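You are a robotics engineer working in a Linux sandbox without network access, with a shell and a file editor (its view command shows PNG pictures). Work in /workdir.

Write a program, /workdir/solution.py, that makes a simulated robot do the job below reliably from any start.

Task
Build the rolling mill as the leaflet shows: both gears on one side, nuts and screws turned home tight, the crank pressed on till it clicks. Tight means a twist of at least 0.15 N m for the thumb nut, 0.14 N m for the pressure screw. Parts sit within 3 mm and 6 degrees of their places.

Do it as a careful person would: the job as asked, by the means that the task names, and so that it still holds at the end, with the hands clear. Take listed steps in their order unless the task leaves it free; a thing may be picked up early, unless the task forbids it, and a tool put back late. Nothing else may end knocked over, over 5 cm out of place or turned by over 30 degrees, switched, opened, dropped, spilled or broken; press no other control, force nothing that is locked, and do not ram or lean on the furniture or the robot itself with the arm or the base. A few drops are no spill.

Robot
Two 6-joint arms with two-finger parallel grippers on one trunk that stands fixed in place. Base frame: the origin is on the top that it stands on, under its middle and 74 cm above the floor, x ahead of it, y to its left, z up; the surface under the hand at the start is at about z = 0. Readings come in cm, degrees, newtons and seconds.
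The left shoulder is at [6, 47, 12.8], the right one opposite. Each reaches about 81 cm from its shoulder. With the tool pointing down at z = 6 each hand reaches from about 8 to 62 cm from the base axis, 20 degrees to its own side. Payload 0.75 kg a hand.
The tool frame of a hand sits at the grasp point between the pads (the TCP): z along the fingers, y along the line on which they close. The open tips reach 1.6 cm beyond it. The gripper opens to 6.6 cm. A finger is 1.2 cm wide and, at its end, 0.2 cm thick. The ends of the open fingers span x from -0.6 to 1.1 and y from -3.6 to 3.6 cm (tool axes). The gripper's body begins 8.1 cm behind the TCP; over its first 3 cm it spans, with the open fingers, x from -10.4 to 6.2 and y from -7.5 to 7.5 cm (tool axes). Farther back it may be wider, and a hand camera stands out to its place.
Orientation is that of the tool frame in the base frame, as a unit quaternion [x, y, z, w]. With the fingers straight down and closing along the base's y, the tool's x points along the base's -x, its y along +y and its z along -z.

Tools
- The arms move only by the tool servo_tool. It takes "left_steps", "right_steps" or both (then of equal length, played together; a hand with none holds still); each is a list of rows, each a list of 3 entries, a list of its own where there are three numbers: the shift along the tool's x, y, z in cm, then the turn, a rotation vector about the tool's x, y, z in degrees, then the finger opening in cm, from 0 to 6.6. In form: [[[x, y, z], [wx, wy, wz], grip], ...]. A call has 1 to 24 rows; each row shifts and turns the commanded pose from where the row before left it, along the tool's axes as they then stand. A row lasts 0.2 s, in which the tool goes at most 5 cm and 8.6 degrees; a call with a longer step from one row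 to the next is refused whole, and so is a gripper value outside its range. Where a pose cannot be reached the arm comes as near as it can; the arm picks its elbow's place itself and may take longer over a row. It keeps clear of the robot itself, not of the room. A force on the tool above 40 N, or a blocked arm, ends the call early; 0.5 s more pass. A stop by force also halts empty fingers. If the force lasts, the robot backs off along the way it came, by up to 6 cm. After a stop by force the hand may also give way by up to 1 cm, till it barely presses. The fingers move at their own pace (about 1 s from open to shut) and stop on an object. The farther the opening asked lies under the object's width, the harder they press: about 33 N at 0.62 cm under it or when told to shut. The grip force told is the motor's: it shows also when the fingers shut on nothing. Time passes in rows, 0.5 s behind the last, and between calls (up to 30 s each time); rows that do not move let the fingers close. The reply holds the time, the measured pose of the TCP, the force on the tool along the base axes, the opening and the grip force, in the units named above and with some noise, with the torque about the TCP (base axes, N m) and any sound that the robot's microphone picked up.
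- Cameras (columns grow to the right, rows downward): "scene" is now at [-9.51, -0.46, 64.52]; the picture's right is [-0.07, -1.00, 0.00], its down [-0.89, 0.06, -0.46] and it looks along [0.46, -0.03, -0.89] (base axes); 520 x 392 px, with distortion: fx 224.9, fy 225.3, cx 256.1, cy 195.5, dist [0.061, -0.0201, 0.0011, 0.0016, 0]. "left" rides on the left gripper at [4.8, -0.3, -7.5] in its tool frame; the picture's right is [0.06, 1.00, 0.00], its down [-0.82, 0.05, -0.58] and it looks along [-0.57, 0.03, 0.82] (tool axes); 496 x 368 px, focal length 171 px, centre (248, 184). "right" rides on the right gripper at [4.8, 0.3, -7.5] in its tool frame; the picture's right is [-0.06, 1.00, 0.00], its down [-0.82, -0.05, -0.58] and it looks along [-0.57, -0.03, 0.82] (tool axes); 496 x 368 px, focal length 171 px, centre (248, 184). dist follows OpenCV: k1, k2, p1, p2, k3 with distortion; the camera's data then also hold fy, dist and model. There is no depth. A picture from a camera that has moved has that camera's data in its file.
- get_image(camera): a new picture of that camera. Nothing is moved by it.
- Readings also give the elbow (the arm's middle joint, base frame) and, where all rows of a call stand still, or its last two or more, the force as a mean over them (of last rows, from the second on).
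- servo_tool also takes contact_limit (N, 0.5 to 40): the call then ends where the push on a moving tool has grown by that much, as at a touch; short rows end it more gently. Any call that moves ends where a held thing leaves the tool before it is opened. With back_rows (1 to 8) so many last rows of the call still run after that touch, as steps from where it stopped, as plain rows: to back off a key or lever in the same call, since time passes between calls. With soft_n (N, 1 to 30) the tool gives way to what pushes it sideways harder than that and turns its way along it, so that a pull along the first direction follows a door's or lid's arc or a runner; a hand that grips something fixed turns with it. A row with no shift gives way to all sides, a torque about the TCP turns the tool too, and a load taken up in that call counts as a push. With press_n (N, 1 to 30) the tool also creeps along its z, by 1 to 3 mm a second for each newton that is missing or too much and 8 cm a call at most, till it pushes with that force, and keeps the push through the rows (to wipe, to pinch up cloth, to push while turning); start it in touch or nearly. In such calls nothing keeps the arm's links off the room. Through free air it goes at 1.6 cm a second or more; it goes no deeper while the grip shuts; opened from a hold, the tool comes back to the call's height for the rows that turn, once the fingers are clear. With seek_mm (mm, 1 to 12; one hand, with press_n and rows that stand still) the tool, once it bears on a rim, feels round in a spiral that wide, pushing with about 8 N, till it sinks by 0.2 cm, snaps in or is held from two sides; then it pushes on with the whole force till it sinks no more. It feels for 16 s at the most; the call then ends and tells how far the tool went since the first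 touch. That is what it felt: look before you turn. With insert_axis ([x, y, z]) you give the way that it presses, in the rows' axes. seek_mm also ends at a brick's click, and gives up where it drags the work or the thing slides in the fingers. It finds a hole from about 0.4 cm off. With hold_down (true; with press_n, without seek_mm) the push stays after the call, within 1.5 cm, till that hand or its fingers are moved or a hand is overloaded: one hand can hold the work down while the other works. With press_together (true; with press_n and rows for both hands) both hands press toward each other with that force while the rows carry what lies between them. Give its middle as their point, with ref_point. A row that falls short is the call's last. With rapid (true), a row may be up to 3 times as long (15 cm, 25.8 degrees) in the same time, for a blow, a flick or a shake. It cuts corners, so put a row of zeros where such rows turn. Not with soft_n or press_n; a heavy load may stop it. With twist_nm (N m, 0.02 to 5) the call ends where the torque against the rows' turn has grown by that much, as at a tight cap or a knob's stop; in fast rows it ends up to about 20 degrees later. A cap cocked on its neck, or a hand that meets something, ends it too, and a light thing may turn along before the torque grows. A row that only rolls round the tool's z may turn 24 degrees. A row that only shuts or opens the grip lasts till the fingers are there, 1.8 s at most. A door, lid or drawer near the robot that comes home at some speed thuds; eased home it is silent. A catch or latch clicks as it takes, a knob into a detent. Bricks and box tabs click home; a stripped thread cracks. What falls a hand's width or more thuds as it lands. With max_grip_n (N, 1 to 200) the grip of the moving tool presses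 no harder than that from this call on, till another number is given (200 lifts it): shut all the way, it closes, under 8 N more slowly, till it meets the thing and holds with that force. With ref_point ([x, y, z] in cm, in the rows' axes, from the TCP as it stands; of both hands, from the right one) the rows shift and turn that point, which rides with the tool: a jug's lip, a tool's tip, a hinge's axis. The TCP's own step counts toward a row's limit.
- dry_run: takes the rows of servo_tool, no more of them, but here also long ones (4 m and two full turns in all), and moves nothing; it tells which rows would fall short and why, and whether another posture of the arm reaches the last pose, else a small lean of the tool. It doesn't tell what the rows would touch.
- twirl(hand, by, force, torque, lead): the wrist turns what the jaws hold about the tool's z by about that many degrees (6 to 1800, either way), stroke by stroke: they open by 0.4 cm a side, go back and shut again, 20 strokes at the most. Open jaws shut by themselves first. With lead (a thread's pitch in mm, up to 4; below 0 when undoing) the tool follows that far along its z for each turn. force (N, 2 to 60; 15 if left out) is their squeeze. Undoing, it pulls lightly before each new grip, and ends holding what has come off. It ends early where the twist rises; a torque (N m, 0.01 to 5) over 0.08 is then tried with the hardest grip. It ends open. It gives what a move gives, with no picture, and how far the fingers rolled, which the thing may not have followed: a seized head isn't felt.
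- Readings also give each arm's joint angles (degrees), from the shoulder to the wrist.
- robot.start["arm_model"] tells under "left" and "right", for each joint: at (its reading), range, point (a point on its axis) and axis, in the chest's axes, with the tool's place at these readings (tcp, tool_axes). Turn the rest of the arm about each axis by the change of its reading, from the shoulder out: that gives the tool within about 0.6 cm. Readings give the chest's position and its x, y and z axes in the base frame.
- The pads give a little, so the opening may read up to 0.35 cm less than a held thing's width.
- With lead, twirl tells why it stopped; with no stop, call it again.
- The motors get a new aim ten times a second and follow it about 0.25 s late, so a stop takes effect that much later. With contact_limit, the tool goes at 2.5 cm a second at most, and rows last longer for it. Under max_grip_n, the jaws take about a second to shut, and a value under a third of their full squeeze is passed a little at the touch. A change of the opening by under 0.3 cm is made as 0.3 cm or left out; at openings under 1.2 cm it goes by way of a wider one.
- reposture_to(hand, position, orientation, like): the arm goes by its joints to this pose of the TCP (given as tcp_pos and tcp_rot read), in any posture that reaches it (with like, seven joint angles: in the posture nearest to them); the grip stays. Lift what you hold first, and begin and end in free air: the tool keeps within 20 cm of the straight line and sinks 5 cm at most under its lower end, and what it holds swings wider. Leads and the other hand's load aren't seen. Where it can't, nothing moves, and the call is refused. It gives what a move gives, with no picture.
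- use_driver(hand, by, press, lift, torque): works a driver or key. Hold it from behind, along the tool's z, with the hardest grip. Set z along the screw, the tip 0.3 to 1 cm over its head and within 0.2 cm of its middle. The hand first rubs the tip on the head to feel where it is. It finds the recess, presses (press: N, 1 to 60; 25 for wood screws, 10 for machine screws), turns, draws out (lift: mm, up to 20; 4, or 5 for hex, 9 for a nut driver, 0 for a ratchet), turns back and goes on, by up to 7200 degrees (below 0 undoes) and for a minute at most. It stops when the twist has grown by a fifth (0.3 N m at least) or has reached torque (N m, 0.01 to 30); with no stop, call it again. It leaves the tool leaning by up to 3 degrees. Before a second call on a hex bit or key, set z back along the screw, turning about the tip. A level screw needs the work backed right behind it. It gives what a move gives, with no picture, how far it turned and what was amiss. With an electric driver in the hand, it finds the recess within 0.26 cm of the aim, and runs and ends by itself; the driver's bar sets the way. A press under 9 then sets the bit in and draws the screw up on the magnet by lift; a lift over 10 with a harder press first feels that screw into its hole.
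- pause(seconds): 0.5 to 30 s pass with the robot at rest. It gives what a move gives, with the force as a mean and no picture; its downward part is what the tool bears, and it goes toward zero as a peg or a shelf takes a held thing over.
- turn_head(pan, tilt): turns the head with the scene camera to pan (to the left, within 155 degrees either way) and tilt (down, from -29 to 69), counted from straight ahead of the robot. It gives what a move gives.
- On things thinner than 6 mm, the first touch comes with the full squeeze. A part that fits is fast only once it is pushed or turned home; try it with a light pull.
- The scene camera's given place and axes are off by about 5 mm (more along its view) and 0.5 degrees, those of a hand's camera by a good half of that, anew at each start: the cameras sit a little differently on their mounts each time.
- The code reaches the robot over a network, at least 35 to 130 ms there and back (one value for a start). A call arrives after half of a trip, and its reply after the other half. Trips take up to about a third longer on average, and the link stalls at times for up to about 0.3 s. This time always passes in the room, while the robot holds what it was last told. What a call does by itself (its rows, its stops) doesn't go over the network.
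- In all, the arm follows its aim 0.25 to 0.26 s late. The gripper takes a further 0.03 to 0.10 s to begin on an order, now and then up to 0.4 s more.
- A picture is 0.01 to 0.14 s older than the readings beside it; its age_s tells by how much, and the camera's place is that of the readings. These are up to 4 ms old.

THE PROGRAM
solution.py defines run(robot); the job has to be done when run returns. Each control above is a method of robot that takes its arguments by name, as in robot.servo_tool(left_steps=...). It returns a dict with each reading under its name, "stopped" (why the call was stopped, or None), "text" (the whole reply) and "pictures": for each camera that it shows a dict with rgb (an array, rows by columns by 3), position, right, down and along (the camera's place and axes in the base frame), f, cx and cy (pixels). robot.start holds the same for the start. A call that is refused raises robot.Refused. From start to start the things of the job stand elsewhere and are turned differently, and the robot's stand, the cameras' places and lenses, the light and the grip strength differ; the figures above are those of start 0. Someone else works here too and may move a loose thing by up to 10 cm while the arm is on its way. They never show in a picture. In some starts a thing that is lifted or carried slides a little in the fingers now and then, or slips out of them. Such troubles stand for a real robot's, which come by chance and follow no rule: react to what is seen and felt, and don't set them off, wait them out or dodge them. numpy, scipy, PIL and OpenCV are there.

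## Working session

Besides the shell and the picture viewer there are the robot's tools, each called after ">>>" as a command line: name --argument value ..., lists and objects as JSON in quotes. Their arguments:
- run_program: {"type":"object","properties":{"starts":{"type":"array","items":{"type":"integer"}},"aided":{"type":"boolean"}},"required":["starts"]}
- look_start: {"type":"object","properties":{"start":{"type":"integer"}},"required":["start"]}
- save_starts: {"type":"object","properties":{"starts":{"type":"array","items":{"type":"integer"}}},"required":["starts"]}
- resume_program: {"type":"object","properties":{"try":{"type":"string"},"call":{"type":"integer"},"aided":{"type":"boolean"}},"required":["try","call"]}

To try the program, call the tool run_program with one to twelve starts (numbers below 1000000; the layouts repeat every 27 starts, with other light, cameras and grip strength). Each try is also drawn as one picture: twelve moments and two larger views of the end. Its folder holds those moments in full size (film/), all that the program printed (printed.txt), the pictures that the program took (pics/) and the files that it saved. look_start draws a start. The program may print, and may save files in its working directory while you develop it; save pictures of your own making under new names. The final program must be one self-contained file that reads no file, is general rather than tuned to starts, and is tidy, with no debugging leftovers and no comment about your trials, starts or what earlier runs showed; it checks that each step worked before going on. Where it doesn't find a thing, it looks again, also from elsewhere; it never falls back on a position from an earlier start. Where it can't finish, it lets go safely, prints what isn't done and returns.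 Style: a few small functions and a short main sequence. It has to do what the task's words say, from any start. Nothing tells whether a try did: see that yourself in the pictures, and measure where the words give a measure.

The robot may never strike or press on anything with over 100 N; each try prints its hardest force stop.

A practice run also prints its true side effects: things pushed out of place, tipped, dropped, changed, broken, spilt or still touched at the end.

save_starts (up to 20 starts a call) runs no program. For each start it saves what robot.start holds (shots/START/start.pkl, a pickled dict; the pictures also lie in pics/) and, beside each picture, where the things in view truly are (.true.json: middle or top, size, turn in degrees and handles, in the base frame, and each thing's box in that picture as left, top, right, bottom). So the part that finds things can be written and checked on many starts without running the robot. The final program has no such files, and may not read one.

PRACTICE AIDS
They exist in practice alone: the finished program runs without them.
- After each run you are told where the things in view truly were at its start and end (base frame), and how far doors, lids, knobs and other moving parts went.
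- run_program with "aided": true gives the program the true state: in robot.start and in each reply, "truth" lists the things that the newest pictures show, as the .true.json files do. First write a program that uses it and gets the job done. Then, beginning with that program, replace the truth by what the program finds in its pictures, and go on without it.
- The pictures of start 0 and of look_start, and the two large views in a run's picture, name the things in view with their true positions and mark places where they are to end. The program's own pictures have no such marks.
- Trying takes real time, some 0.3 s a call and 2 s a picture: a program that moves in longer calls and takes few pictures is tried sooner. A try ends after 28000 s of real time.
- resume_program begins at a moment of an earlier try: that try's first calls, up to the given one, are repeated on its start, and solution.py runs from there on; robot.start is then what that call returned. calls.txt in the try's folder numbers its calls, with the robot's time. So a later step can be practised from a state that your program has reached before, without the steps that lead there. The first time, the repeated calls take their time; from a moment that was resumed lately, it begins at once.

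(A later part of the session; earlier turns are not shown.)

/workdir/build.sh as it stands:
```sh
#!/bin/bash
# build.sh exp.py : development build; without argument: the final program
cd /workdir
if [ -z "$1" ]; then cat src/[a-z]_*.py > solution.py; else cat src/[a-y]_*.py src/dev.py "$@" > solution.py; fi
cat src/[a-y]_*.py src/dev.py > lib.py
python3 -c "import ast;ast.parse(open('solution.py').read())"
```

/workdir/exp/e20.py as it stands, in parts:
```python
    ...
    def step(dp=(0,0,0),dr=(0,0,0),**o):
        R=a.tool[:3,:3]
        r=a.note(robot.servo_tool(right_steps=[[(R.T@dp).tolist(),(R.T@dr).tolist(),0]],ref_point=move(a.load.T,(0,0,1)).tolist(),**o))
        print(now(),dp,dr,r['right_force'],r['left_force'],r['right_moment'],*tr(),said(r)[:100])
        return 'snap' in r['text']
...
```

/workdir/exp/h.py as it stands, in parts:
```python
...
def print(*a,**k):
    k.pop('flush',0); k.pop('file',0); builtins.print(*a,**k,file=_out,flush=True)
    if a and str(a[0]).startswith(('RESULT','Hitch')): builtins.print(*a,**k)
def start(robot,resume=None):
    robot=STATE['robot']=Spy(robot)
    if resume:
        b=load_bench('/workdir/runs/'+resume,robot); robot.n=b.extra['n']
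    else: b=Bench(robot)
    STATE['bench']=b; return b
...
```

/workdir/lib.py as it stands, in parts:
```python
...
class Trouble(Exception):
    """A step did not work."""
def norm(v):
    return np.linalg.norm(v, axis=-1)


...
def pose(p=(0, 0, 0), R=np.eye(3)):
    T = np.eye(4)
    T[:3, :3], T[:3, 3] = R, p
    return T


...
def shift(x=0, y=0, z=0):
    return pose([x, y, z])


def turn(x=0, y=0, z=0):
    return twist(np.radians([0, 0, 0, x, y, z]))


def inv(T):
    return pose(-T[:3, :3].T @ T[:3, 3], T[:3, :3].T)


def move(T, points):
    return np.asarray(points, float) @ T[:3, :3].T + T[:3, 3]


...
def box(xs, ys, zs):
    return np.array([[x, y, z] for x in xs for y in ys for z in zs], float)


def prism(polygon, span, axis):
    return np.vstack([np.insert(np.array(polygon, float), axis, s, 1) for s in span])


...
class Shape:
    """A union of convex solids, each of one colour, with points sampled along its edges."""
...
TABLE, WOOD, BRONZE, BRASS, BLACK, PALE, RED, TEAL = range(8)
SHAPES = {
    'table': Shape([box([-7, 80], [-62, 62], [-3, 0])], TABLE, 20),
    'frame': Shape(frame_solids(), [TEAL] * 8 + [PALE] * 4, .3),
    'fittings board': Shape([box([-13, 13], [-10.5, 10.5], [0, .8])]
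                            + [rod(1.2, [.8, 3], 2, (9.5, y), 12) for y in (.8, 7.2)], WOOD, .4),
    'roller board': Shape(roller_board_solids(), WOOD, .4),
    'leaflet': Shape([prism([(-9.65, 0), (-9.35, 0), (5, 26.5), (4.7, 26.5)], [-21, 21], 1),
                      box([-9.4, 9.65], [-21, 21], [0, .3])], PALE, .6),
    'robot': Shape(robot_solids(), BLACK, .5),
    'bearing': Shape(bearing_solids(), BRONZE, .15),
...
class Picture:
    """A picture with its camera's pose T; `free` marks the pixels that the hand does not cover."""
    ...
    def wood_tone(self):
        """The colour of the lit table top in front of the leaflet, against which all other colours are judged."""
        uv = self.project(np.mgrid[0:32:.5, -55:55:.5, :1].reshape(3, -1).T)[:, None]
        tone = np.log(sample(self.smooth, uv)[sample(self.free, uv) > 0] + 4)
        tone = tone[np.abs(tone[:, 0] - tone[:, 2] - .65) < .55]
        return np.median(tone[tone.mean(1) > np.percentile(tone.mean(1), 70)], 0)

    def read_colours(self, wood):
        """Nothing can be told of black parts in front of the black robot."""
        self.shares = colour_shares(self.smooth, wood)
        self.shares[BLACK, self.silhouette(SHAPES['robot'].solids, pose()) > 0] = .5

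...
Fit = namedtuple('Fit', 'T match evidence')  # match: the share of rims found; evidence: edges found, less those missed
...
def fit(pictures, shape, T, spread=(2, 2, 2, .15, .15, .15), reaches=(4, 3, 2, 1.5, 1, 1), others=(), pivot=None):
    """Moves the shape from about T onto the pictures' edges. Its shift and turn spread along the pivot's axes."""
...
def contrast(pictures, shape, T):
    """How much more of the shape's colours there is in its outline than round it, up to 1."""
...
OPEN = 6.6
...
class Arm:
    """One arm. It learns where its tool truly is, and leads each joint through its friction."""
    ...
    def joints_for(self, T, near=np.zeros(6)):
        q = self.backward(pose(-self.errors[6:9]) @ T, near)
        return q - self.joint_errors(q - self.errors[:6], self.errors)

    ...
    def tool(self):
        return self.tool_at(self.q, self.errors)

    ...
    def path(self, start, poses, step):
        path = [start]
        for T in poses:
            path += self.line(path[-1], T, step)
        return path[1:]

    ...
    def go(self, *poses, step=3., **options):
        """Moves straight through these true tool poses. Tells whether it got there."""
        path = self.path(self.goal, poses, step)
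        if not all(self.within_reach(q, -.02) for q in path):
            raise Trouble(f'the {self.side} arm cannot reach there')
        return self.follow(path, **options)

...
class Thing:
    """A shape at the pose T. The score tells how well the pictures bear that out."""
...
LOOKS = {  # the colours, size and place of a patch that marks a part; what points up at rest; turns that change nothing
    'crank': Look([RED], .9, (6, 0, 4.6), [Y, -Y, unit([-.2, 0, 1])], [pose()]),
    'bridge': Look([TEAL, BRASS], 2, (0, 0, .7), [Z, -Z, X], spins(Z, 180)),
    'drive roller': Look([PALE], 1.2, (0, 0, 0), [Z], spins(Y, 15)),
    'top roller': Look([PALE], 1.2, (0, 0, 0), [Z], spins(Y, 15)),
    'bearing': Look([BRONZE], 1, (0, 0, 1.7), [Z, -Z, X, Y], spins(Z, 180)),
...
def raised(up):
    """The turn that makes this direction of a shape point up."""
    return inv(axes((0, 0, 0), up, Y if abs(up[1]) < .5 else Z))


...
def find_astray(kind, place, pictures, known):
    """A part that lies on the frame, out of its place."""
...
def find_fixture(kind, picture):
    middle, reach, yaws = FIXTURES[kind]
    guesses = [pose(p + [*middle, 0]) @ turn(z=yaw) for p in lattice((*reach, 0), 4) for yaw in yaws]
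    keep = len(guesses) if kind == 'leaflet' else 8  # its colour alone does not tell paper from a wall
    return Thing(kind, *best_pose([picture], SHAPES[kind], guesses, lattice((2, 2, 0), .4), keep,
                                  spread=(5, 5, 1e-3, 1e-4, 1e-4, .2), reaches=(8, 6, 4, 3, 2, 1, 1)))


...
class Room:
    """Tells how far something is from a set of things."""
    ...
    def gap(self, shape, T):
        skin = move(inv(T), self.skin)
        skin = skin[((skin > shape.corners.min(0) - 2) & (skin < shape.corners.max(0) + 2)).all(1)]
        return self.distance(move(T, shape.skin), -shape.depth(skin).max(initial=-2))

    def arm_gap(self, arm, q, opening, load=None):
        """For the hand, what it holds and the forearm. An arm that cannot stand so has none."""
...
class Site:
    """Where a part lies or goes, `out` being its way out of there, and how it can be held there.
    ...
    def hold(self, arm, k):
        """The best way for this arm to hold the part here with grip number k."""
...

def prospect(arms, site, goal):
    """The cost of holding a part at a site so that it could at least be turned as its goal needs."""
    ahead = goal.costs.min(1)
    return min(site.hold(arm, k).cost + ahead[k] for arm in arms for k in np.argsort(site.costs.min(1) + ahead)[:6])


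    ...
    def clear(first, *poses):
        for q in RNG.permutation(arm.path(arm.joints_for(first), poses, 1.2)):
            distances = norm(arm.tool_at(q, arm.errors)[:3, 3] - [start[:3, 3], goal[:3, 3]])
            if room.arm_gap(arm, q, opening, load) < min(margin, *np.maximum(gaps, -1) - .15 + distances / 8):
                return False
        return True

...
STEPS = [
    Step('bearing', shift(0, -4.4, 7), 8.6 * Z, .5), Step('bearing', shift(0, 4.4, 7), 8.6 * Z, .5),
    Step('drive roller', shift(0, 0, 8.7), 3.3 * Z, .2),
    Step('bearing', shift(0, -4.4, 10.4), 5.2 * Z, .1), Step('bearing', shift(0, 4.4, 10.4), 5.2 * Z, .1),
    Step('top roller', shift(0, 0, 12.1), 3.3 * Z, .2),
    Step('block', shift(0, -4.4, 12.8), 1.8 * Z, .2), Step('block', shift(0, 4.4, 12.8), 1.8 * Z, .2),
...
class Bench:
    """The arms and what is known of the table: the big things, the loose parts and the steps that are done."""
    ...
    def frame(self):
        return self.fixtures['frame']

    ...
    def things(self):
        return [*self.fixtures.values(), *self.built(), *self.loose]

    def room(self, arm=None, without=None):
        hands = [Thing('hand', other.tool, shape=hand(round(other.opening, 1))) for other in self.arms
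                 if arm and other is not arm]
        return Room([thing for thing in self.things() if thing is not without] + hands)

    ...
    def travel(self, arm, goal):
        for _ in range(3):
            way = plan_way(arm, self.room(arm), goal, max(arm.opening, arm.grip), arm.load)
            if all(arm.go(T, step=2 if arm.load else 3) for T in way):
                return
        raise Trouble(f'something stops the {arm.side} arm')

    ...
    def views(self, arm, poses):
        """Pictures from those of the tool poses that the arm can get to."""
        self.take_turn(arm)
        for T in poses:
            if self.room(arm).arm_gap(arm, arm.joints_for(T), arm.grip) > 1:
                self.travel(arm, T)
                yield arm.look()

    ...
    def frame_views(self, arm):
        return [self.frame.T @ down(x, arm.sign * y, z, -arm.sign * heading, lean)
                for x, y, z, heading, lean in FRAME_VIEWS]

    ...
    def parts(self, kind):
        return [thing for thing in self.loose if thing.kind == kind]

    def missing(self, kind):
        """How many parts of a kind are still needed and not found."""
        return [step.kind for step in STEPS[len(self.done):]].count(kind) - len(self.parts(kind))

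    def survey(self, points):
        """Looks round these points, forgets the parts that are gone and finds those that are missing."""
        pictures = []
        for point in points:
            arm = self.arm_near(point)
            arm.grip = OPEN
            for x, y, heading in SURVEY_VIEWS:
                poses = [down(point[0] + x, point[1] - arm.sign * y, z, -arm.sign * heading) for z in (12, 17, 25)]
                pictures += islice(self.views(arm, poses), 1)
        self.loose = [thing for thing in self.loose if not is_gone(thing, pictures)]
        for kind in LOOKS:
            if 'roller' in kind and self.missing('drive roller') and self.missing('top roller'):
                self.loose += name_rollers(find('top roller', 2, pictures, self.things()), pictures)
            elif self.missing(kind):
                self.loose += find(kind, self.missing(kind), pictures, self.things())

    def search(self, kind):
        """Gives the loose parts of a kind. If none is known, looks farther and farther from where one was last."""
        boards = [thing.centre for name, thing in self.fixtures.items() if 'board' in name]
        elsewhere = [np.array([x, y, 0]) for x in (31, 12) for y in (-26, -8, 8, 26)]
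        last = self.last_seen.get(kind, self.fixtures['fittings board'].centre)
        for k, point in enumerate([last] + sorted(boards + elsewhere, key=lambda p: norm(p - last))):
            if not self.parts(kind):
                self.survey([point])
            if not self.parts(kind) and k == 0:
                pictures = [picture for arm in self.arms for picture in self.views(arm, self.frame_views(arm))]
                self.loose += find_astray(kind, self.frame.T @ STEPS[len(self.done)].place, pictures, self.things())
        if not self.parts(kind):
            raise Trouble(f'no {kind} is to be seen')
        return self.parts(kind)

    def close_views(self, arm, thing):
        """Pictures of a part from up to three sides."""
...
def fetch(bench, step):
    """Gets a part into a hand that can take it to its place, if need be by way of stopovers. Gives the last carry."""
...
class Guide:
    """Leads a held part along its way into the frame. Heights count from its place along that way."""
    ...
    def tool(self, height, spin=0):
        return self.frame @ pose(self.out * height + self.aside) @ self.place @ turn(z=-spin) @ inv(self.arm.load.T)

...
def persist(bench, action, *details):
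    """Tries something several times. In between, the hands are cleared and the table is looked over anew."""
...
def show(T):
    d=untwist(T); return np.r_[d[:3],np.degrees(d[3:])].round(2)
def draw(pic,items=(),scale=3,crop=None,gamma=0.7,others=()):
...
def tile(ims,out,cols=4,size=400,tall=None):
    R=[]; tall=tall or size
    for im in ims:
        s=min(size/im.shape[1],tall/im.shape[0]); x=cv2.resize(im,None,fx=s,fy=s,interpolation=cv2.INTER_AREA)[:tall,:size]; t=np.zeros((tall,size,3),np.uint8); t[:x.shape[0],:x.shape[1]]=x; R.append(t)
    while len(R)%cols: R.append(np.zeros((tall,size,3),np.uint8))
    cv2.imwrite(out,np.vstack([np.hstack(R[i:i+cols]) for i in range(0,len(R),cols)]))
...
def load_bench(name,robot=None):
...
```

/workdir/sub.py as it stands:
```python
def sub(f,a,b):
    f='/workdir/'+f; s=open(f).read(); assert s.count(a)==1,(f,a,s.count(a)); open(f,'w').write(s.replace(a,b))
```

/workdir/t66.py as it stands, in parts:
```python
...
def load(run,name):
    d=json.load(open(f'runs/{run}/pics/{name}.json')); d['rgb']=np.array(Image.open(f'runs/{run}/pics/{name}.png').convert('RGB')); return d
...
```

```bash
cd /workdir && cut -c1-220 runs/054_start113/log.txt | grep -v "push \[" | grep -v "aimed\|sight" | tail -150
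```

```text
   load [255 t487 cpu116] moved [-0.02  0.14 -0.03  0.24  0.   -0.  ] est [ 3.79 25.07  6.65] tilt 0.4 TRUE [3.8, 24.9, 6.7] 90 19.0
   way [255 t487 cpu117] [ 4. 25.  8.] [ 4. 25. 11.] [20. 25. 10.]
   picked [257 t491 cpu117] 3.33 vs plan [-0.02  0.04 -0.07  0.26  0.   -0.  ]
   way [257 t491 cpu117] [20. 26.  9.] [20. 26. 21.] [17.  2. 21.] [17.  2. 19.]
   load [262 t499 cpu117] moved [ 0.    0.01  0.02  0.   -0.   -0.  ] est [17.45  1.72 13.3 ] tilt 0.5 TRUE [17.5, 1.6, 13.3] 89 -94.0
   let go [269 t509 cpu118] [ 0.04  0.01  8.91  0.02 -0.03  0.14] [0.0, -0.2, -3.8]
   seat [280 t524 cpu120] drive roller 3 h-0.15 c0.38 ([17.5, 1.7, 8.6], 0.0, 90)
   JUDGE 0.12 True 
   TRUE [17.5, 1.7, 8.6] off 0.12 frame ([17.5, 2.0, 8.9], -90.0, 0)
== checkpoint 3 [280 t524 cpu120]
  examined [291 t546 cpu122] right bearing [  4.98 -29.71   2.56] up [-0. -0.  1.] 0.57 3
  pick [291 t546 cpu122] right bearing lean 0>0 cost 0.6 to [17.47 -2.3  10.5 ]
   closed [299 t556 cpu122] 2.65 lean 0 off [ 0.03 -0.09 -0.2 ]
   load [302 t558 cpu123] moved [ 0.1  -0.02 -0.   -0.    0.    0.  ] est [  4.97 -29.71   6.83] tilt 0.3 TRUE [5.0, -29.8, 6.8] 1 -89.0
   way [302 t558 cpu123] [  3. -30.   9.] [ 20. -30.  11.]
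   picked [303 t562 cpu123] 2.65 vs plan [ 0.12 -0.02  0.19 -0.    0.05  0.  ]
   way [303 t562 cpu124] [ 20. -30.  10.] [ 20. -30.  19.] [19. -2. 23.]
   load [308 t573 cpu124] moved [ 0.   -0.01 -0.02 -0.    0.    0.  ] est [17.43 -2.06 18.17] tilt 0.3 TRUE [17.5, -2.1, 18.2] 1 91.0
   let go [317 t587 cpu124] [ 0.07 -4.43 10.6  -0.2  -0.09  0.21] [0.7, -0.2, 2.3]
   seat [328 t604 cpu127] bearing 3 h0.05 c0.47 ([17.5, -2.4, 12.2], 90.0, 0)
   JUDGE 0.10 True 
   TRUE [17.5, -2.4, 12.2] off 0.10 frame ([17.5, 2.0, 8.9], -90.0, 0)
== checkpoint 4 [328 t604 cpu127]
survey [362 t655 cpu134] cra[ 21.4 -29.2   2.1]0.64 bri[19.2 24.8  1.7]0.70 top[10.3 25.7  2.9]0.40 nut[  6.4 -18.1   1.6]0.74 nut[  9.9 -30.    1.6]0.70 blo[ 11.7 -22.9   2. ]0.62 scr[ 24.  -15.7   3.9]0.53 scr[ 25.4 -2
  examined [373 t679 cpu136] right bearing [ 7.12 -9.37  1.37] up [0. 1. 0.] 0.56 3
  clear out [373 t679 cpu142] bearing [ 7.12 -9.37  1.37]
   closed [386 t718 cpu152] 0.0 lean 0 off [-0.14  0.05 -0.37]
   TROUBLE in clear_out [386 t718 cpu152] the fingers miss the bearing
   TROUBLE in fetch [386 t718 cpu152] the fingers miss the bearing
   TROUBLE in assemble [386 t718 cpu152] the fingers miss the bearing
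Hitch: the fingers miss the bearing
== checkpoint trouble [386 t718 cpu152]
overview [391 t730 cpu156] frame [17.47  2.1   0.05] 0.75 fittings board [ 14.41 -22.94   0.02] 0.62 roller board [12.23 24.69 -1.52] 0.56 leaflet [45.28 -6.3   7.37] 0.35
   seat [397 t739 cpu160] bearing 3 h2.02 c0.00 ([17.5, 6.4, 8.7], 90.0, 0)
   JUDGE 3.40 False 
survey [427 t792 cpu164] cra[ 21.4 -29.2   2.1]0.64 bri[19.2 24.8  1.7]0.70 top[10.3 25.7  2.9]0.40 nut[  6.4 -18.1   1.6]0.74 nut[  9.9 -30.    1.6]0.70 blo[ 11.7 -22.9   2. ]0.62 scr[ 24.  -15.7   3.9]0.53 scr[ 25.4 -2
  examined [440 t824 cpu167] right bearing [ 0.74 -8.35  1.35] up [ 0.  1. -0.] 0.54 3
  clear out [440 t824 cpu170] bearing [ 0.74 -8.35  1.35]
   closed [447 t845 cpu175] 3.74 lean 10 off [-0.03 -0.1  -0.22]
   way [448 t847 cpu175] [ 1. -9.  6.] [ 20. -19.  10.]
  set aside [449 t850 cpu175] right
   way [449 t850 cpu175] [ 20. -19.  10.] [ 20. -19.  12.] [ 32. -20.  12.] [ 32. -20.   6.]
   let go [453 t858 cpu175] [  14.95  -23.96    1.54   16.48 -119.3  -118.22] [0.7, 0.3, 1.2]
  examined [463 t876 cpu178] right bearing [ 31.99 -19.98   1.34] up [-0.  1.  0.] 0.55 3
  clear out [463 t876 cpu183] bearing [ 31.99 -19.98   1.34]
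   closed [469 t907 cpu191] 3.3 lean 10 off [-0.12 -0.03 -0.14]
  set aside [470 t908 cpu191] right
   way [470 t908 cpu192] [ 32. -20.   6.] [ 31. -20.   9.] [ 32. -16.   9.] [ 32. -16.   6.]
   let go [475 t924 cpu192] [ 16.21 -17.74   1.61  77.27 -56.15 -55.03] [0.6, 0.4, 1.6]
  examined [487 t944 cpu194] right bearing [ 32.1  -16.02   1.34] up [0. 1. 0.] 0.54 3
  clear out [487 t944 cpu199] bearing [ 32.1  -16.02   1.34]
   closed [492 t964 cpu207] 3.2 lean 10 off [ 0.01 -0.15 -0.27]
  set aside [493 t966 cpu207] right
   way [493 t966 cpu207] [ 32. -16.   6.] [ 32. -22.   7.]
   let go [495 t970 cpu207] [ 16.15 -23.67   1.72  76.79 -54.16 -54.85] [1.0, 0.0, 0.2]
  examined [505 t989 cpu209] right bearing [ 31.94 -22.18   1.37] up [0. 1. 0.] 0.57 3
  clear out [505 t989 cpu215] bearing [ 31.94 -22.18   1.37]
   closed [511 t1016 cpu222] 3.3 lean 10 off [0.03 0.04 0.07]
  set aside [512 t1018 cpu222] right
   way [512 t1018 cpu222] [ 32. -22.   6.] [ 32. -24.   6.]
   let go [514 t1022 cpu222] [ 16.15 -25.62   1.66  77.93 -53.06 -52.97] [-0.4, 0.5, -0.5]
  examined [524 t1042 cpu224] right bearing [ 32.14 -24.04   1.36] up [-0.  1. -0.] 0.56 3
  clear out [524 t1042 cpu230] bearing [ 32.14 -24.04   1.36]
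   closed [529 t1062 cpu237] 3.16 lean 10 off [ 0.1   0.09 -0.09]
  set aside [530 t1063 cpu237] right
   way [530 t1063 cpu237] [ 32. -24.   6.] [30. -8.  7.]
   let go [532 t1068 cpu237] [ 13.46  -8.61   1.77  88.25 -19.64 -19.6 ] [-0.4, 0.6, -0.4]
  examined [548 t1091 cpu239] right bearing [30.21 -8.28  1.32] up [-0.  1.  0.] 0.56 3
  clear out [548 t1091 cpu245] bearing [30.21 -8.28  1.32]
   closed [557 t1126 cpu255] 3.2 lean 10 off [-0.02  0.03 -0.23]
  set aside [558 t1128 cpu255] left
   way [558 t1128 cpu256] [30. -8.  5.] [32. -4. 10.] [30. 10. 10.] [30.  8.  7.]
   let go [562 t1137 cpu256] [ 14.28   6.26   1.67  77.92 -55.46 -56.04] [0.7, -0.2, 1.0]
   TROUBLE in fetch [565 t1140 cpu256] no hand can bring the bearing to its place
   TROUBLE in assemble [565 t1140 cpu256] no hand can bring the bearing to its place
Hitch: no hand can bring the bearing to its place
== checkpoint trouble [565 t1140 cpu256]
overview [567 t1143 cpu256] frame [17.47  2.1   0.05] 0.75 fittings board [ 14.41 -22.94   0.02] 0.62 roller board [12.23 24.69 -1.52] 0.56 leaflet [45.28 -6.3   7.37] 0.35
   seat [573 t1152 cpu259] bearing 3 h1.88 c0.02 ([17.5, 6.4, 8.7], 90.0, 0)
   JUDGE 3.40 False 
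  examined [586 t1182 cpu261] left bearing [30.01  7.85  1.33] up [0. 1. 0.] 0.52 3
  clear out [586 t1182 cpu267] bearing [30.01  7.85  1.33]
   closed [592 t1208 cpu274] 3.26 lean 10 off [0.03 0.14 0.02]
  set aside [593 t1210 cpu274] right
   way [593 t1210 cpu275] [30.  8.  5.] [31.  0.  9.] [ 31. -11.  11.] [30. -8.  7.]
   let go [597 t1221 cpu275] [12.   -8.56  1.65 88.69 11.67 13.64] [-0.6, -0.5, 0.6]
  examined [614 t1250 cpu277] right bearing [30.18 -8.12  1.31] up [0. 1. 0.] 0.56 3
  pick [614 t1250 cpu278] right bearing lean 40>50 cost 8.7 to [30.  2.  0.]
   closed [620 t1261 cpu279] 3.74 lean 40 off [0.01 0.01 0.02]
   load [623 t1263 cpu279] moved [ 0.02 -0.03  0.05 -0.   -0.   -0.  ] est [30.12 -8.15  4.92] tilt 89.8 TRUE [30.2, -8.3, 4.9] 90 34.0
   picked [623 t1263 cpu279] 3.74 vs plan [ 0.02 -0.04  0.05  0.17 -0.   -0.  ]
   way [623 t1263 cpu279] [ 31. -10.   7.] [ 31. -10.  12.] [30.  0. 12.] [30.  0.  6.]
   load [628 t1274 cpu280] moved [-0.02 -0.01  0.02 -0.    0.   -0.  ] est [30.09  2.06  4.96] tilt 0.2 TRUE [30.1, 2.0, 5.0] 3 -90.0
   let go [630 t1277 cpu280] [ 12.41  -0.05   0.05  -0.07  -0.57 179.75] [0.8, 0.0, 2.3]
  examined [646 t1305 cpu282] left bearing [29.89  2.32  1.7 ] up [-0.  0.  1.] 0.47 3
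  pick [646 t1305 cpu282] left bearing lean 0>0 cost 0.4 to [17.47  6.5  10.5 ]
   closed [655 t1324 cpu282] 2.65 lean 0 off [ 0.09 -0.07 -0.09]
   load [658 t1326 cpu283] moved [-0.01 -0.06 -0.03  0.    0.    0.  ] est [29.64  2.55  4.9 ] tilt 0.9 TRUE [29.8, 2.4, 5.0] 1 -90.0
   picked [658 t1326 cpu283] 2.65 vs plan [ 0.08 -0.06  0.06  0.    0.    0.  ]
   way [658 t1326 cpu283] [28.  3.  7.] [28.  3. 22.] [19.  7. 23.]
   ! [659 t1329 cpu283] servo_tool stopped in row 4 (left hand): the held thing left the tool; the commanded pose is now the measured one stopped in row 4 (left hand): the held thing left the tool; the commanded pose is 
   TROUBLE in insert [659 t1329 cpu283] the bearing has slipped
   TROUBLE in assemble [659 t1329 cpu283] the bearing has slipped
Hitch: the bearing has slipped
== checkpoint trouble [659 t1329 cpu283]
overview [661 t1333 cpu284] frame [17.47  2.1   0.05] 0.75 fittings board [ 14.41 -22.94   0.02] 0.62 roller board [12.23 24.69 -1.52] 0.56 leaflet [45.28 -6.3   7.37] 0.35
   seat [667 t1342 cpu287] bearing 3 h1.83 c0.01 ([17.5, 6.4, 8.7], 90.0, 0)
   JUDGE 3.40 False 
survey [686 t1377 cpu290] cra[ 21.4 -29.2   2.1]0.64 bri[19.2 24.8  1.7]0.70 top[10.3 25.7  2.9]0.40 nut[  6.4 -18.1   1.6]0.74 nut[  9.9 -30.    1.6]0.70 blo[ 11.7 -22.9   2. ]0.62 scr[ 24.  -15.7   3.9]0.53 scr[ 25.4 -
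  examined [699 t1406 cpu293] right bearing [26.94 -1.51  1.33] up [0. 1. 0.] 0.51 3
  clear out [699 t1406 cpu296] bearing [26.94 -1.51  1.33]
   closed [706 t1428 cpu301] 3.23 lean 30 off [-0.04 -0.08  0.09]
  set aside [707 t1430 cpu301] right
   way [707 t1430 cpu302] [27. -2.  6.] [ 32. -20.   7.]
   let go [709 t1436 cpu302] [ 16.16 -22.43   1.66  68.38 -71.2  -71.44] [0.7, -0.6, 1.5]
  examined [721 t1459 cpu304] right bearing [ 31.91 -20.05   1.34] up [-0.  1.  0.] 0.53 3
  clear out [721 t1459 cpu309] bearing [ 31.91 -20.05   1.34]
   closed [727 t1486 cpu317] 3.3 lean 10 off [-0.06  0.03 -0.07]
  set aside [728 t1487 cpu317] right
   way [728 t1487 cpu317] [ 32. -20.   6.] [30. -7.  6.]
   let go [730 t1492 cpu317] [ 14.28 -10.01   1.6   69.61 -69.03 -69.71] [-0.3, 0.8, 0.1]
  examined [746 t1518 cpu319] right bearing [30.05 -7.85  1.32] up [-0.  1.  0.] 0.52 3
  clear out [746 t1518 cpu325] bearing [30.05 -7.85  1.32]
   closed [751 t1540 cpu333] 3.33 lean 10 off [-0.06 -0.13 -0.19]
  set aside [752 t1541 cpu333] right
   way [752 t1541 cpu334] [30. -8.  6.] [30. -8.  6.]
   let go [754 t1546 cpu334] [ 13.73  -9.1    1.8   84.39 -36.27 -35.78] [-0.3, 0.4, 0.4]
  examined [768 t1567 cpu336] right bearing [29.97 -8.07  1.34] up [-0.  1.  0.] 0.56 3
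  clear out [768 t1567 cpu342] bearing [29.97 -8.07  1.34]
   closed [775 t1594 cpu351] 3.26 lean 10 off [ 0.06 -0.1  -0.09]
  set aside [776 t1596 cpu351] right
   way [776 t1596 cpu352] [30. -9.  5.] [30. -6.  6.]
   let go [778 t1599 cpu352] [ 13.69  -6.94   1.82  83.62 -35.61 -36.41] [0.8, 0.6, 0.3]
  examined [795 t1632 cpu354] right bearing [29.79 -5.89  1.34] up [-0.  1. -0.] 0.58 3
  clear out [795 t1632 cpu360] bearing [29.79 -5.89  1.34]
   closed [803 t1665 cpu370] 3.16 lean 10 off [-0.03  0.09 -0.05]
  set aside [804 t1667 cpu370] right
   way [804 t1667 cpu370] [30. -6.  5.] [30. -8.  6.]
   let go [806 t1670 cpu370] [ 13.99  -8.83   1.96  84.15 -35.87 -36.59] [1.0, 0.7, 2.0]
  examined [820 t1693 cpu372] right bearing [30.04 -8.05  1.32] up [-0.  1.  0.] 0.58 3
  clear out [820 t1693 cpu377] bearing [30.04 -8.05  1.32]
   closed [827 t1718 cpu386] 3.16 lean 0 off [-0.09  0.02 -0.11]
  set aside [828 t1720 cpu386] right
   way [828 t1720 cpu386] [30. -8.  5.] [ 32. -14.   6.]
   let go [830 t1725 cpu386] [ 16.37 -16.25   1.89  67.64 -71.25 -72.42] [0.8, 0.6, 1.0]
   TROUBLE in fetch [833 t1728 cpu386] no hand can bring the bearing to its place
   TROUBLE in assemble [833 t1728 cpu386] no hand can bring the bearing to its place
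Hitch: no hand can bring the bearing to its place
== checkpoint trouble [833 t1728 cpu386]
RESULT [833 t1728 cpu386] be (h) be dr be (h) (h) (h) (h) 323 MB
```

```bash
cd /workdir && python3 - <<'E'
import pickle
for run in ('054_start118','054_start120','054_start113'):
    L=pickle.load(open(f'/workdir/runs/{run}/log.pkl','rb')); last=None
    for e in L:
        T=e['truth']; T=T['things'] if isinstance(T,dict) else T
        for t in T or []:
            if 'leaflet' in t['name']:
                k=(t['centre'],t['yaw'])
                if k!=last: print(run,e['n'],e['side'],k,e['tool'][:3,3].round(1)); last=k
E
```

```text
054_start118 146 left ([44.3, 10.1, 13.3], -75.0) [30.   3.9  9.1]
054_start118 450 left ([48.9, 11.0, 13.3], -67.0) [34.2  8.2  7.2]
054_start118 457 left ([50.5, 12.1, 13.3], -66.0) [32.7 10.7  5.4]
054_start120 157 left ([45.0, 0.0, 13.3], -94.0) [29.9 10.4  8.6]
054_start120 1094 right ([45.2, 0.1, 13.3], -93.0) [ 33.  -24.6   6.2]
054_start113 181 right ([44.7, -6.5, 13.3], -82.0) [30.9  1.1  6.8]
054_start113 605 right ([44.7, -6.5, 13.3], -83.0) [26.  -7.9  9.1]
```

View /workdir/runs/054_start118/film.png

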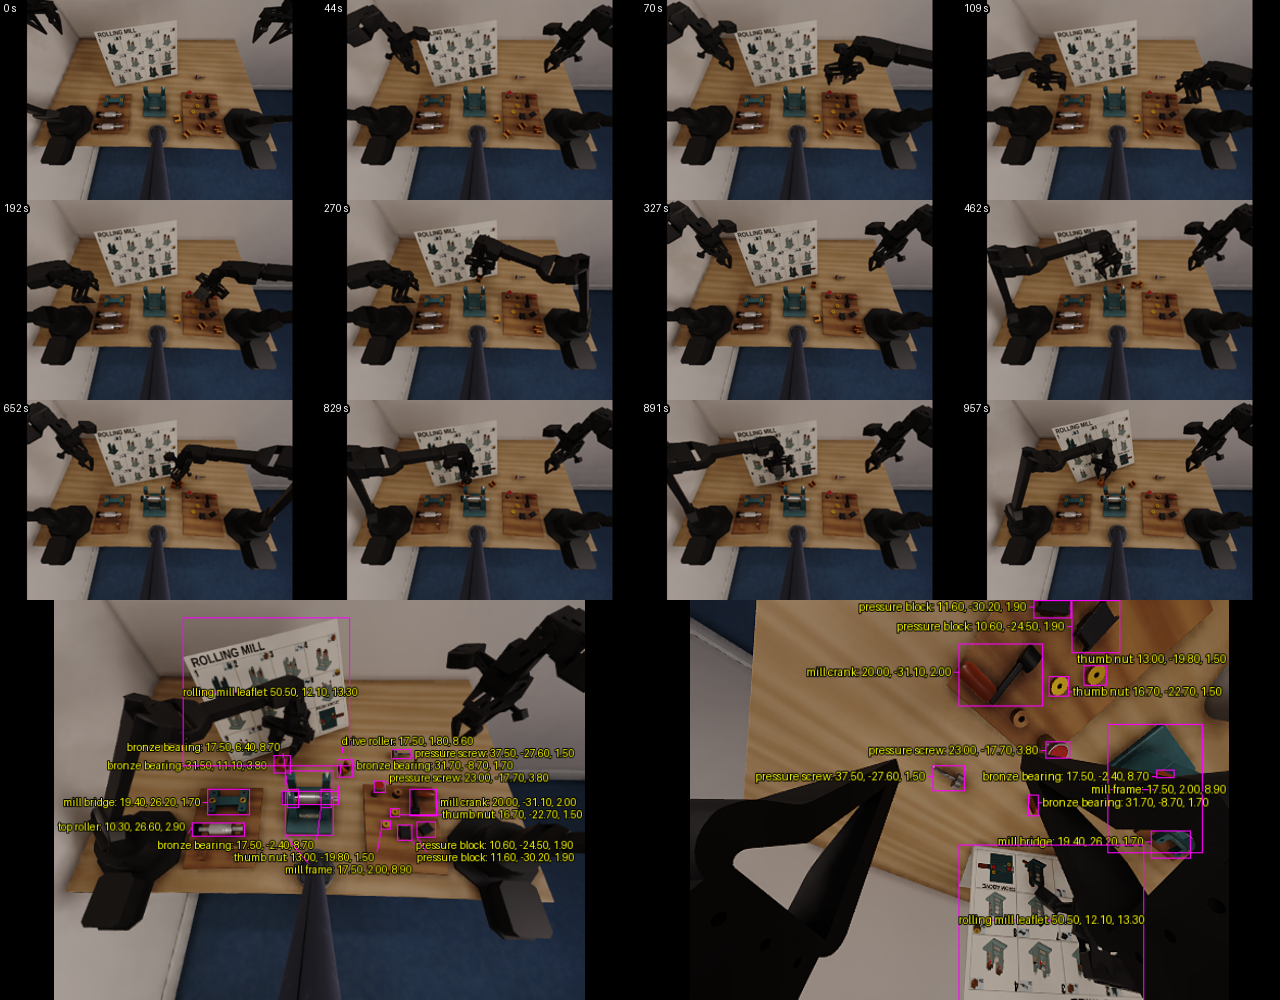

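```bash
cd /workdir && cat > t71.py <<'E'
from t66 import *
import glob,os
old=SHAPES['leaflet']; new=Shape([prism([(-9.65, 0), (4.7, 26.5), (9.65, 0)], [-21, 21], 1)], PALE, .6)
new2=Shape([prism([(-9.65, 0), (-9.35, 0), (5, 26.5), (4.7, 26.5)], [-21, 21], 1), prism([(-9.4, 0), (4.8, 26.2), (9.65, 0)], [-19, 19], 1)], PALE, .6)
part=int(sys.argv[1])
for s in range(part,40,2):
    f=glob.glob(f'shots/{s}/**/*scene*.true.json',recursive=True)[0]
    tr=json.load(open(f)); tr=tr['things'] if isinstance(tr,dict) else tr
    t=[x for x in tr if 'leaflet' in x['name']]
    st=pickle.load(open(f'shots/{s}/start.pkl','rb')); picture=Picture(st['pictures']['scene'])
    base = fit([picture], SHAPES['robot'], pose(), (.5, .5, .5, .008, .008, .008), (5, 4, 3, 2, 1.5, 1, 1), pivot=pose())
    picture.T = inv(base.T) @ picture.T
    picture.read_colours(picture.wood_tone())
    o=f'{s} '
    for sh in (old,new):
        SHAPES['leaflet']=sh; x=find_fixture('leaflet',picture); d=show(x.T)[[0,1,5]]
        if t: d=d-[*t[0]['centre'][:2],t[0]['yaw']+90]
        o+=f' | {d} {x.score:.2f}'
    print(o,'' if t else 'no truth',flush=True)
E
./build.sh; export OMP_NUM_THREADS=1 OPENBLAS_NUM_THREADS=1; time (python3 t71.py 0 > v/o0.txt & python3 t71.py 1 > v/o1.txt; wait); sort -n v/o0.txt v/o1.txt
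```

```text
0  | [0.31 0.14 0.27] 0.40 | [0.28 0.14 0.23] 0.41 
1  | [0.34 0.09 0.32] 0.41 | [0.37 0.1  0.17] 0.43 
2  | [ 0.41 -0.14  0.44] 0.27 | [ 0.44 -0.16  0.56] 0.29 
3  | [48.72  3.56  9.35] 0.37 | [48.67  3.55  9.39] 0.38 no truth
4  | [ 0.4  -0.05  0.53] 0.28 | [ 0.37 -0.04  0.42] 0.29 
5  | [ 0.63  0.23 -0.97] 0.33 | [ 0.71  0.2  -1.73] 0.31 
6  | [ 0.35 -0.08  0.56] 0.39 | [ 0.42 -0.09  0.58] 0.41 
7  | [44.96  7.49  1.13] 0.38 | [44.92  7.49  1.06] 0.38 no truth
8  | [ 0.24  0.13 -0.43] 0.39 | [ 0.3   0.15 -0.5 ] 0.40 
9  | [ 0.47  0.11 -0.05] 0.40 | [0.39 0.06 0.21] 0.40 
10  | [44.98 10.57 14.65] 0.38 | [44.79 10.53 14.37] 0.34 no truth
11  | [0.45 0.13 0.51] 0.44 | [0.61 0.15 0.9 ] 0.44 
12  | [45.39 -0.08 -3.93] 0.40 | [45.41 -0.09 -3.87] 0.41 no truth
13  | [ 46.73   5.24 -12.39] 0.38 | [ 46.76   5.24 -12.44] 0.39 no truth
14  | [ 0.5  -0.02 -0.01] 0.44 | [0.51 0.02 0.07] 0.44 
15  | [ 0.46 -0.03  0.44] 0.22 | [0.41 0.   0.26] 0.23 
16  | [ 0.42 -0.04 -0.08] 0.35 | [ 0.38 -0.06  0.15] 0.33 
17  | [47.78 -6.09  3.44] 0.37 | [47.86 -6.09  3.36] 0.38 no truth
18  | [ 46.97   6.45 -15.06] 0.43 | [ 47.     6.46 -14.98] 0.44 no truth
19  | [44.48  4.77  6.19] 0.42 | [44.57  4.79  6.19] 0.43 no truth
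20  | [47.12  0.97  8.26] 0.44 | [47.12  0.97  8.29] 0.48 no truth
21  | [48.5   1.7  -3.33] 0.34 | [48.22  1.74 -3.26] 0.30 no truth
22  | [43.47  1.56  2.64] 0.39 | [43.22  1.4   3.19] 0.35 no truth
23  | [45.6   8.45  3.21] 0.39 | [45.64  8.46  3.22] 0.40 no truth
24  | [ 0.4   0.18 -0.09] 0.25 | [ 0.37  0.17 -0.17] 0.27 
25  | [48.27 -1.44  1.22] 0.39 | [48.36 -1.43  1.13] 0.39 no truth
26  | [43.98  4.11 -3.5 ] 0.42 | [43.73  4.1  -2.77] 0.40 no truth
27  | [ 10.46 -38.93 -11.11] 0.26 | [ 10.23 -37.75  -5.13] 0.25 
28  | [0.38 0.   0.12] 0.25 | [0.38 0.   0.14] 0.29 
29  | [ 0.21 -0.06  0.44] 0.41 | [ 0.28 -0.08  0.43] 0.42 
30  | [48.57  3.56  9.41] 0.43 | [48.57  3.56  9.41] 0.47 no truth
31  | [ 0.54 -0.03  0.52] 0.36 | [ 0.45 -0.01  0.94] 0.33 
32  | [ 0.4   0.06 -0.6 ] 0.38 | [ 0.41  0.07 -0.81] 0.38 
33  | [ 41.94   9.41 -13.78] 0.31 | [ 45.36   8.91 -10.72] 0.32 no truth
34  | [44.7   7.19  0.48] 0.39 | [44.79  7.19  0.48] 0.40 no truth
35  | [ 0.58  0.42 -0.5 ] 0.36 | [ 0.44  0.33 -0.45] 0.34 
36  | [0.33 0.03 0.34] 0.29 | [0.34 0.03 0.36] 0.31 
37  | [44.67 10.12 14.3 ] 0.41 | [44.72 10.13 14.25] 0.42 no truth
38  | [ 0.41 -0.18  0.15] 0.44 | [ 0.52 -0.16  0.47] 0.42 
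39  | [45.29 -0.13 -3.82] 0.38 | [45.39 -0.14 -3.8 ] 0.39 no truth
real	7m10.615s
user	13m25.309s
sys	0m0.761s
```

```bash
cd /workdir && cat > t72.py <<'E'
from t66 import *
import glob,os
new=Shape([prism([(-9.65, 0), (4.7, 26.5), (9.65, 0)], [-21, 21], 1)], PALE, .6)
SHAPES['leaflet']=new; ims=[]
for s,l in ((27,0),(33,6),(15,15),(24,24)):
    f=glob.glob(f'shots/{l}/**/*scene*.true.json',recursive=True)[0]
    tr=json.load(open(f)); tr=tr['things'] if isinstance(tr,dict) else tr
    t=[x for x in tr if 'leaflet' in x['name']][0]
    st=pickle.load(open(f'shots/{s}/start.pkl','rb')); picture=Picture(st['pictures']['scene'])
    base = fit([picture], SHAPES['robot'], pose(), (.5, .5, .5, .008, .008, .008), (5, 4, 3, 2, 1.5, 1, 1), pivot=pose())
    picture.T = inv(base.T) @ picture.T
    w=picture.wood_tone(); picture.read_colours(w)
    T=shift(t['centre'][0]+.4,t['centre'][1])@turn(z=t['yaw']+90); f=fit([picture],new,T,(1,1,1e-3,1e-4,1e-4,.05))
    print(s,w,f.match,f.evidence,contrast([picture],new,f.T))
    ims.append(draw(picture,[(new,f.T)],scale=1,gamma=1))
    pal=np.array([[120,180,220],[40,90,150],[0,140,255],[0,255,255],[0,0,0],[255,255,255],[0,0,255],[160,160,0]])
    ims.append(np.uint8(np.einsum('kij,kc->ijc',picture.shares,pal)))
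tile(ims,'v/a.png',4,440,332)
E
python3 t72.py
```

```text
27 [4.98 4.8  4.57] 0.5687925 0.21040441 0.16587390406060304
33 [5.06 4.87 4.54] 0.7174787 0.265848 0.374435138060619
15 [4.74 4.59 4.3 ] 0.63140583 0.2314264 0.22118941096580708
24 [4.95 4.81 4.56] 0.6209722 0.23478113 0.3048156459122214
```

View /workdir/v/a.png

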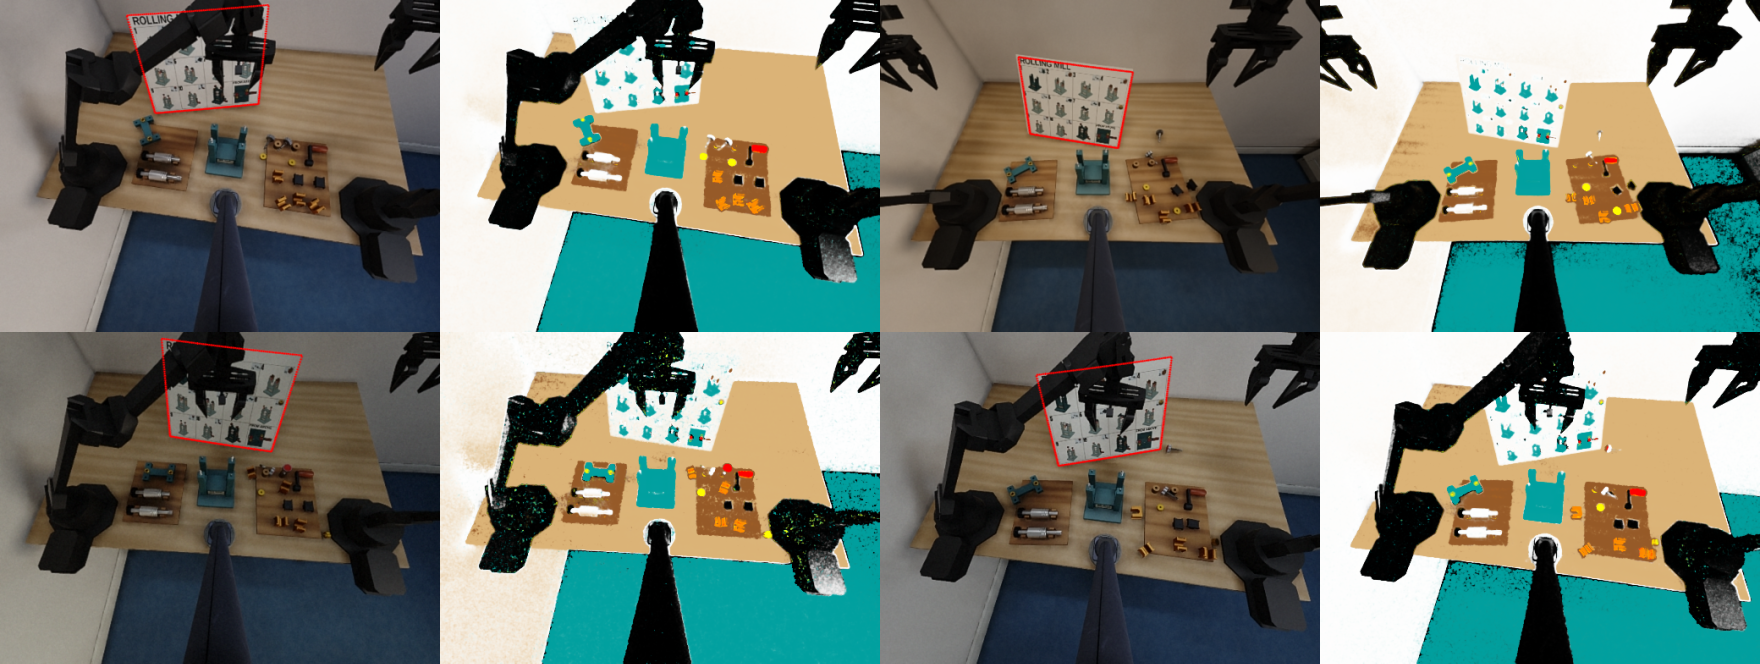

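```bash
cd /workdir && cat > ed.py <<'E'
from sub import sub
sub('src/b_models.py','''    'leaflet': Shape([prism([(-9.65, 0), (-9.35, 0), (5, 26.5), (4.7, 26.5)], [-21, 21], 1),
                      box([-9.4, 9.65], [-21, 21], [0, .3])], PALE, .6),
''','''    'leaflet': Shape([prism([(-9.65, 0), (4.7, 26.5), (9.65, 0)], [-21, 21], 1)], PALE, .6),
''')
sub('src/f_plan.py','''def prospect(arms, site, goal):
    """The cost of holding a part at a site so that it could at least be turned as its goal needs."""
    ahead = goal.costs.min(1)
    return min(site.hold(arm, k).cost + ahead[k] for arm in arms for k in np.argsort(site.costs.min(1) + ahead)[:6])
''','''def prospect(arms, site, goal):
    """The cost of holding a part at a site so that it could at least be turned as its goal needs."""
    ahead = np.minimum(goal.costs.min(1), Site(goal.kind, goal.T, goal.out, goal.room).costs.min(1) + 10)
    return min(site.hold(arm, k).cost + ahead[k] for arm in arms for k in np.argsort(site.costs.min(1) + ahead)[:8])
''')
sub('src/g_bench.py','''        for k, point in enumerate([last] + sorted(boards + elsewhere, key=lambda p: norm(p - last))):
            if not self.parts(kind):
                self.survey([point])
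            if not self.parts(kind) and k == 0:
                pictures = [picture for arm in self.arms for picture in self.views(arm, self.frame_views(arm))]
                self.loose += find_astray(kind, self.frame.T @ STEPS[len(self.done)].place, pictures, self.things())
''','''        if self.missing(kind):
            self.survey([last])
        if not self.parts(kind):
            pictures = [picture for arm in self.arms for picture in self.views(arm, self.frame_views(arm))]
            self.loose += find_astray(kind, self.frame.T @ STEPS[len(self.done)].place, pictures, self.things())
        for point in sorted(boards + elsewhere, key=lambda p: norm(p - last)):
            if not self.parts(kind):
                self.survey([point])
''')
sub('src/g_bench.py','''If none is known, looks farther and farther from where one was last."""''','''Looks for lost ones, farther and farther from where one was last."""''')
E
python3 ed.py && ./build.sh && cat > t73.py <<'E'
# kinematic Monte Carlo of fetch() for parts lying anyhow
import lib, sys, time, glob
from lib import *
def follow(a,path,learn=1,**o):
    if len(path): a.q=a.goal=a.aim=path[-1]
    return True
Arm.follow=follow
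class P: pass
def look_(a): p=P(); p.side=a.side; return p
Arm.look=look_
def set_grip(a,o,**k): a.grip=o; a.opening=o
Arm.set_grip=set_grip; Arm.holds=lambda a,w:True
def close_in(a,tool):
    a.go(tool); a.opening=max(a.grip-1.4,.5); a.grip=0; return a.opening
lib.close_in=close_in; lib.measure_load=lambda a,p:True; lib.contrast=lambda *a:1
lib.fit=lambda p,s,T,*a,**k:Fit(T,1,1)
def examine(b,arm,t):
    ps=b.close_views(arm,t); arm.opening=OPEN
    if not ps: b.loose.remove(t); raise Trouble('no views')
    return ps
Bench.examine=examine
def search(b,kind):
    if not b.parts(kind): b.loose.append(b.lost)
    return b.parts(kind)
Bench.search=search; Bench.overview=lambda b:None
EV=[]
def tag(name,f):
    def g(*a,**k): EV.append(name); return f(*a,**k)
    return g
lib.clear_out=tag('C',lib.clear_out); lib.put_down=tag('S',lib.put_down); lib.set_aside=tag('a',lib.set_aside)
runs=sorted(glob.glob('runs/054_*')+glob.glob('runs/051_*')+glob.glob('runs/048_*'))
def case(seed,kinds=None):
    rng=np.random.default_rng(seed); run=runs[rng.integers(len(runs))]
    cps={}
    for l in open(run+'/log.txt'):
        if l.startswith('== checkpoint') and l.split()[2].isdigit(): cps[int(l.split()[2])]=l.split()[3][1:]
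    ks=[k for k in cps if k<14 and (not kinds or STEPS[k].kind in kinds)]
    if not ks: return
    k=ks[rng.integers(len(ks))]; b=load_bench(f'{run}/c{cps[k]}.pkl'); step=STEPS[k]; kind=step.kind
    b.robot=P(); b.robot.Refused=Trouble
    others=b.parts(kind); b.loose=[t for t in b.loose if t.kind!=kind]
    ups=LOOKS[kind].ups; u=rng.integers(len(ups)); sh=SHAPES[kind]; room=Room([t for t in b.things() if t.kind!='table' and 'board' not in t.kind])
    boards=Room([t for t in b.things() if 'board' in t.kind])
    for _ in range(500):
        R=turn(z=rng.uniform(0,360))@raised(ups[u]); c=np.r_[rng.uniform(2,36),rng.uniform(-34,30 if 'roller' in kind or kind=='bridge' else 15),0]
        T=pose(c-np.r_[move(R,sh.centre)[:2],move(R,sh.corners)[:,2].min()])@R
        if boards.gap(sh,T)<0: T=shift(z=.8)@T
        if room.gap(sh,T)>0 and boards.gap(sh,T)>-.1: break
    b.lost=Thing(kind,T); b.loose.append(b.lost); EV.clear(); t0=time.process_time()
    def act(b,again):
        carry=fetch(b,step); arm=carry.arm; guide=Guide(b,step,carry); room=b.room()
        above=[guide.tool(guide.entry+h) for h in range(2,7)]
        b.travel(arm,max(above,key=lambda T:min(1,room.arm_gap(arm,arm.joints_for(T),arm.width,arm.load)))); return carry
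    lib.print=lambda *a:EV.append('('+str(a[1])[:26]+')')
    try: r='ok %.1f'%lib.persist(b,act).cost
    except Trouble as e: r='FAIL'
    print(seed,run[5:],k,kind,'up',u,c[:2].round(0),r,''.join(EV),'%.0fs'%(time.process_time()-t0),flush=True)
if __name__=='__main__':
    for s in eval(sys.argv[1]): case(s,sys.argv[2].split(',') if len(sys.argv)>2 else None)
E
export OMP_NUM_THREADS=1 OPENBLAS_NUM_THREADS=1; (timeout 560 python3 t73.py "range(0,400,2)" > v/o0.txt 2>&1 & timeout 560 python3 t73.py "range(1,400,2)" > v/o1.txt 2>&1; wait); sort -n v/o0.txt v/o1.txt | cut -c1-220
```

```text
0 054_start118 2 drive roller up 0 [  3. -33.] ok 2.6  5s
1 051_start58 7 block up 3 [  9. -21.] ok 0.6 S 6s
2 054_start118 1 bearing up 0 [24. -6.] ok 0.3 S 8s
3 054_start117 1 bearing up 0 [  6. -15.] ok 2.2  2s
4 054_start115 13 crank up 2 [ 29. -25.] ok 2.4 S 7s
5 054_start113 4 bearing up 0 [ 16. -32.] ok 0.3 S 7s
6 051_start56 7 block up 2 [15. 14.] ok 0.6 SS 16s
8 054_start115 4 bearing up 0 [29.  9.] ok 0.2  1s
10 054_start116 13 crank up 0 [ 7. -9.] ok 2.3 S 9s
12 051_start69 3 bearing up 3 [  8. -17.] ok 0.5 S 5s
14 048_start22 11 screw up 1 [31. -3.] ok 6.4 S 79s
16 051_start65 7 block up 4 [32.  8.] ok 3.1  21s
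18 054_start119 5 top roller up 0 [ 34. -32.] ok 1.0  2s
20 054_start119 3 bearing up 1 [ 20. -14.] ok 0.3 SSS 29s
22 054_start116 5 top roller up 0 [  6. -10.] ok 1.7  6s
24 051_start55 4 bearing up 3 [30.  1.] ok 0.3 SS 21s
26 054_start118 1 bearing up 2 [ 8. -9.] ok 0.3 SS 16s
28 051_start71 11 screw up 0 [  3. -32.] ok 1.2  1s
30 048_start18 3 bearing up 3 [ 13. -29.] ok 1.5 S 5s
32 054_start119 2 drive roller up 0 [ 15. -13.] ok 0.6  2s
34 048_start14 0 bearing up 0 [32. 10.] ok 1.2  2s
36 051_start55 2 drive roller up 0 [32. -8.] ok 2.5  6s
38 048_start26 6 block up 1 [ 30. -10.] ok 2.1 CaSS 46s
40 051_start67 10 nut up 0 [ 18. -17.] ok 3.0  14s
42 048_start18 10 nut up 1 [28.  5.] ok 0.8 SS 69s
44 054_start113 0 bearing up 3 [ 35. -26.] ok 0.3 S 3s
46 051_start65 12 screw up 0 [23. 12.] ok 1.1  2s
48 048_start22 5 top roller up 0 [ 28. -21.] ok 1.4 Ca 17s
50 054_start116 11 screw up 2 [ 35. -22.] ok 5.9  31s
52 054_start121 8 bridge up 0 [34. 23.] ok 0.8  2s
54 048_start34 3 bearing up 1 [ 25. -28.] ok 0.4 SS 11s
56 051_start54 10 nut up 1 [27. -7.] ok 0.9 SS 64s
58 051_start65 4 bearing up 2 [ 34. -13.] ok 0.3 S 5s
60 048_start25 4 bearing up 1 [36.  8.] ok 0.2 CaSS 21s
```

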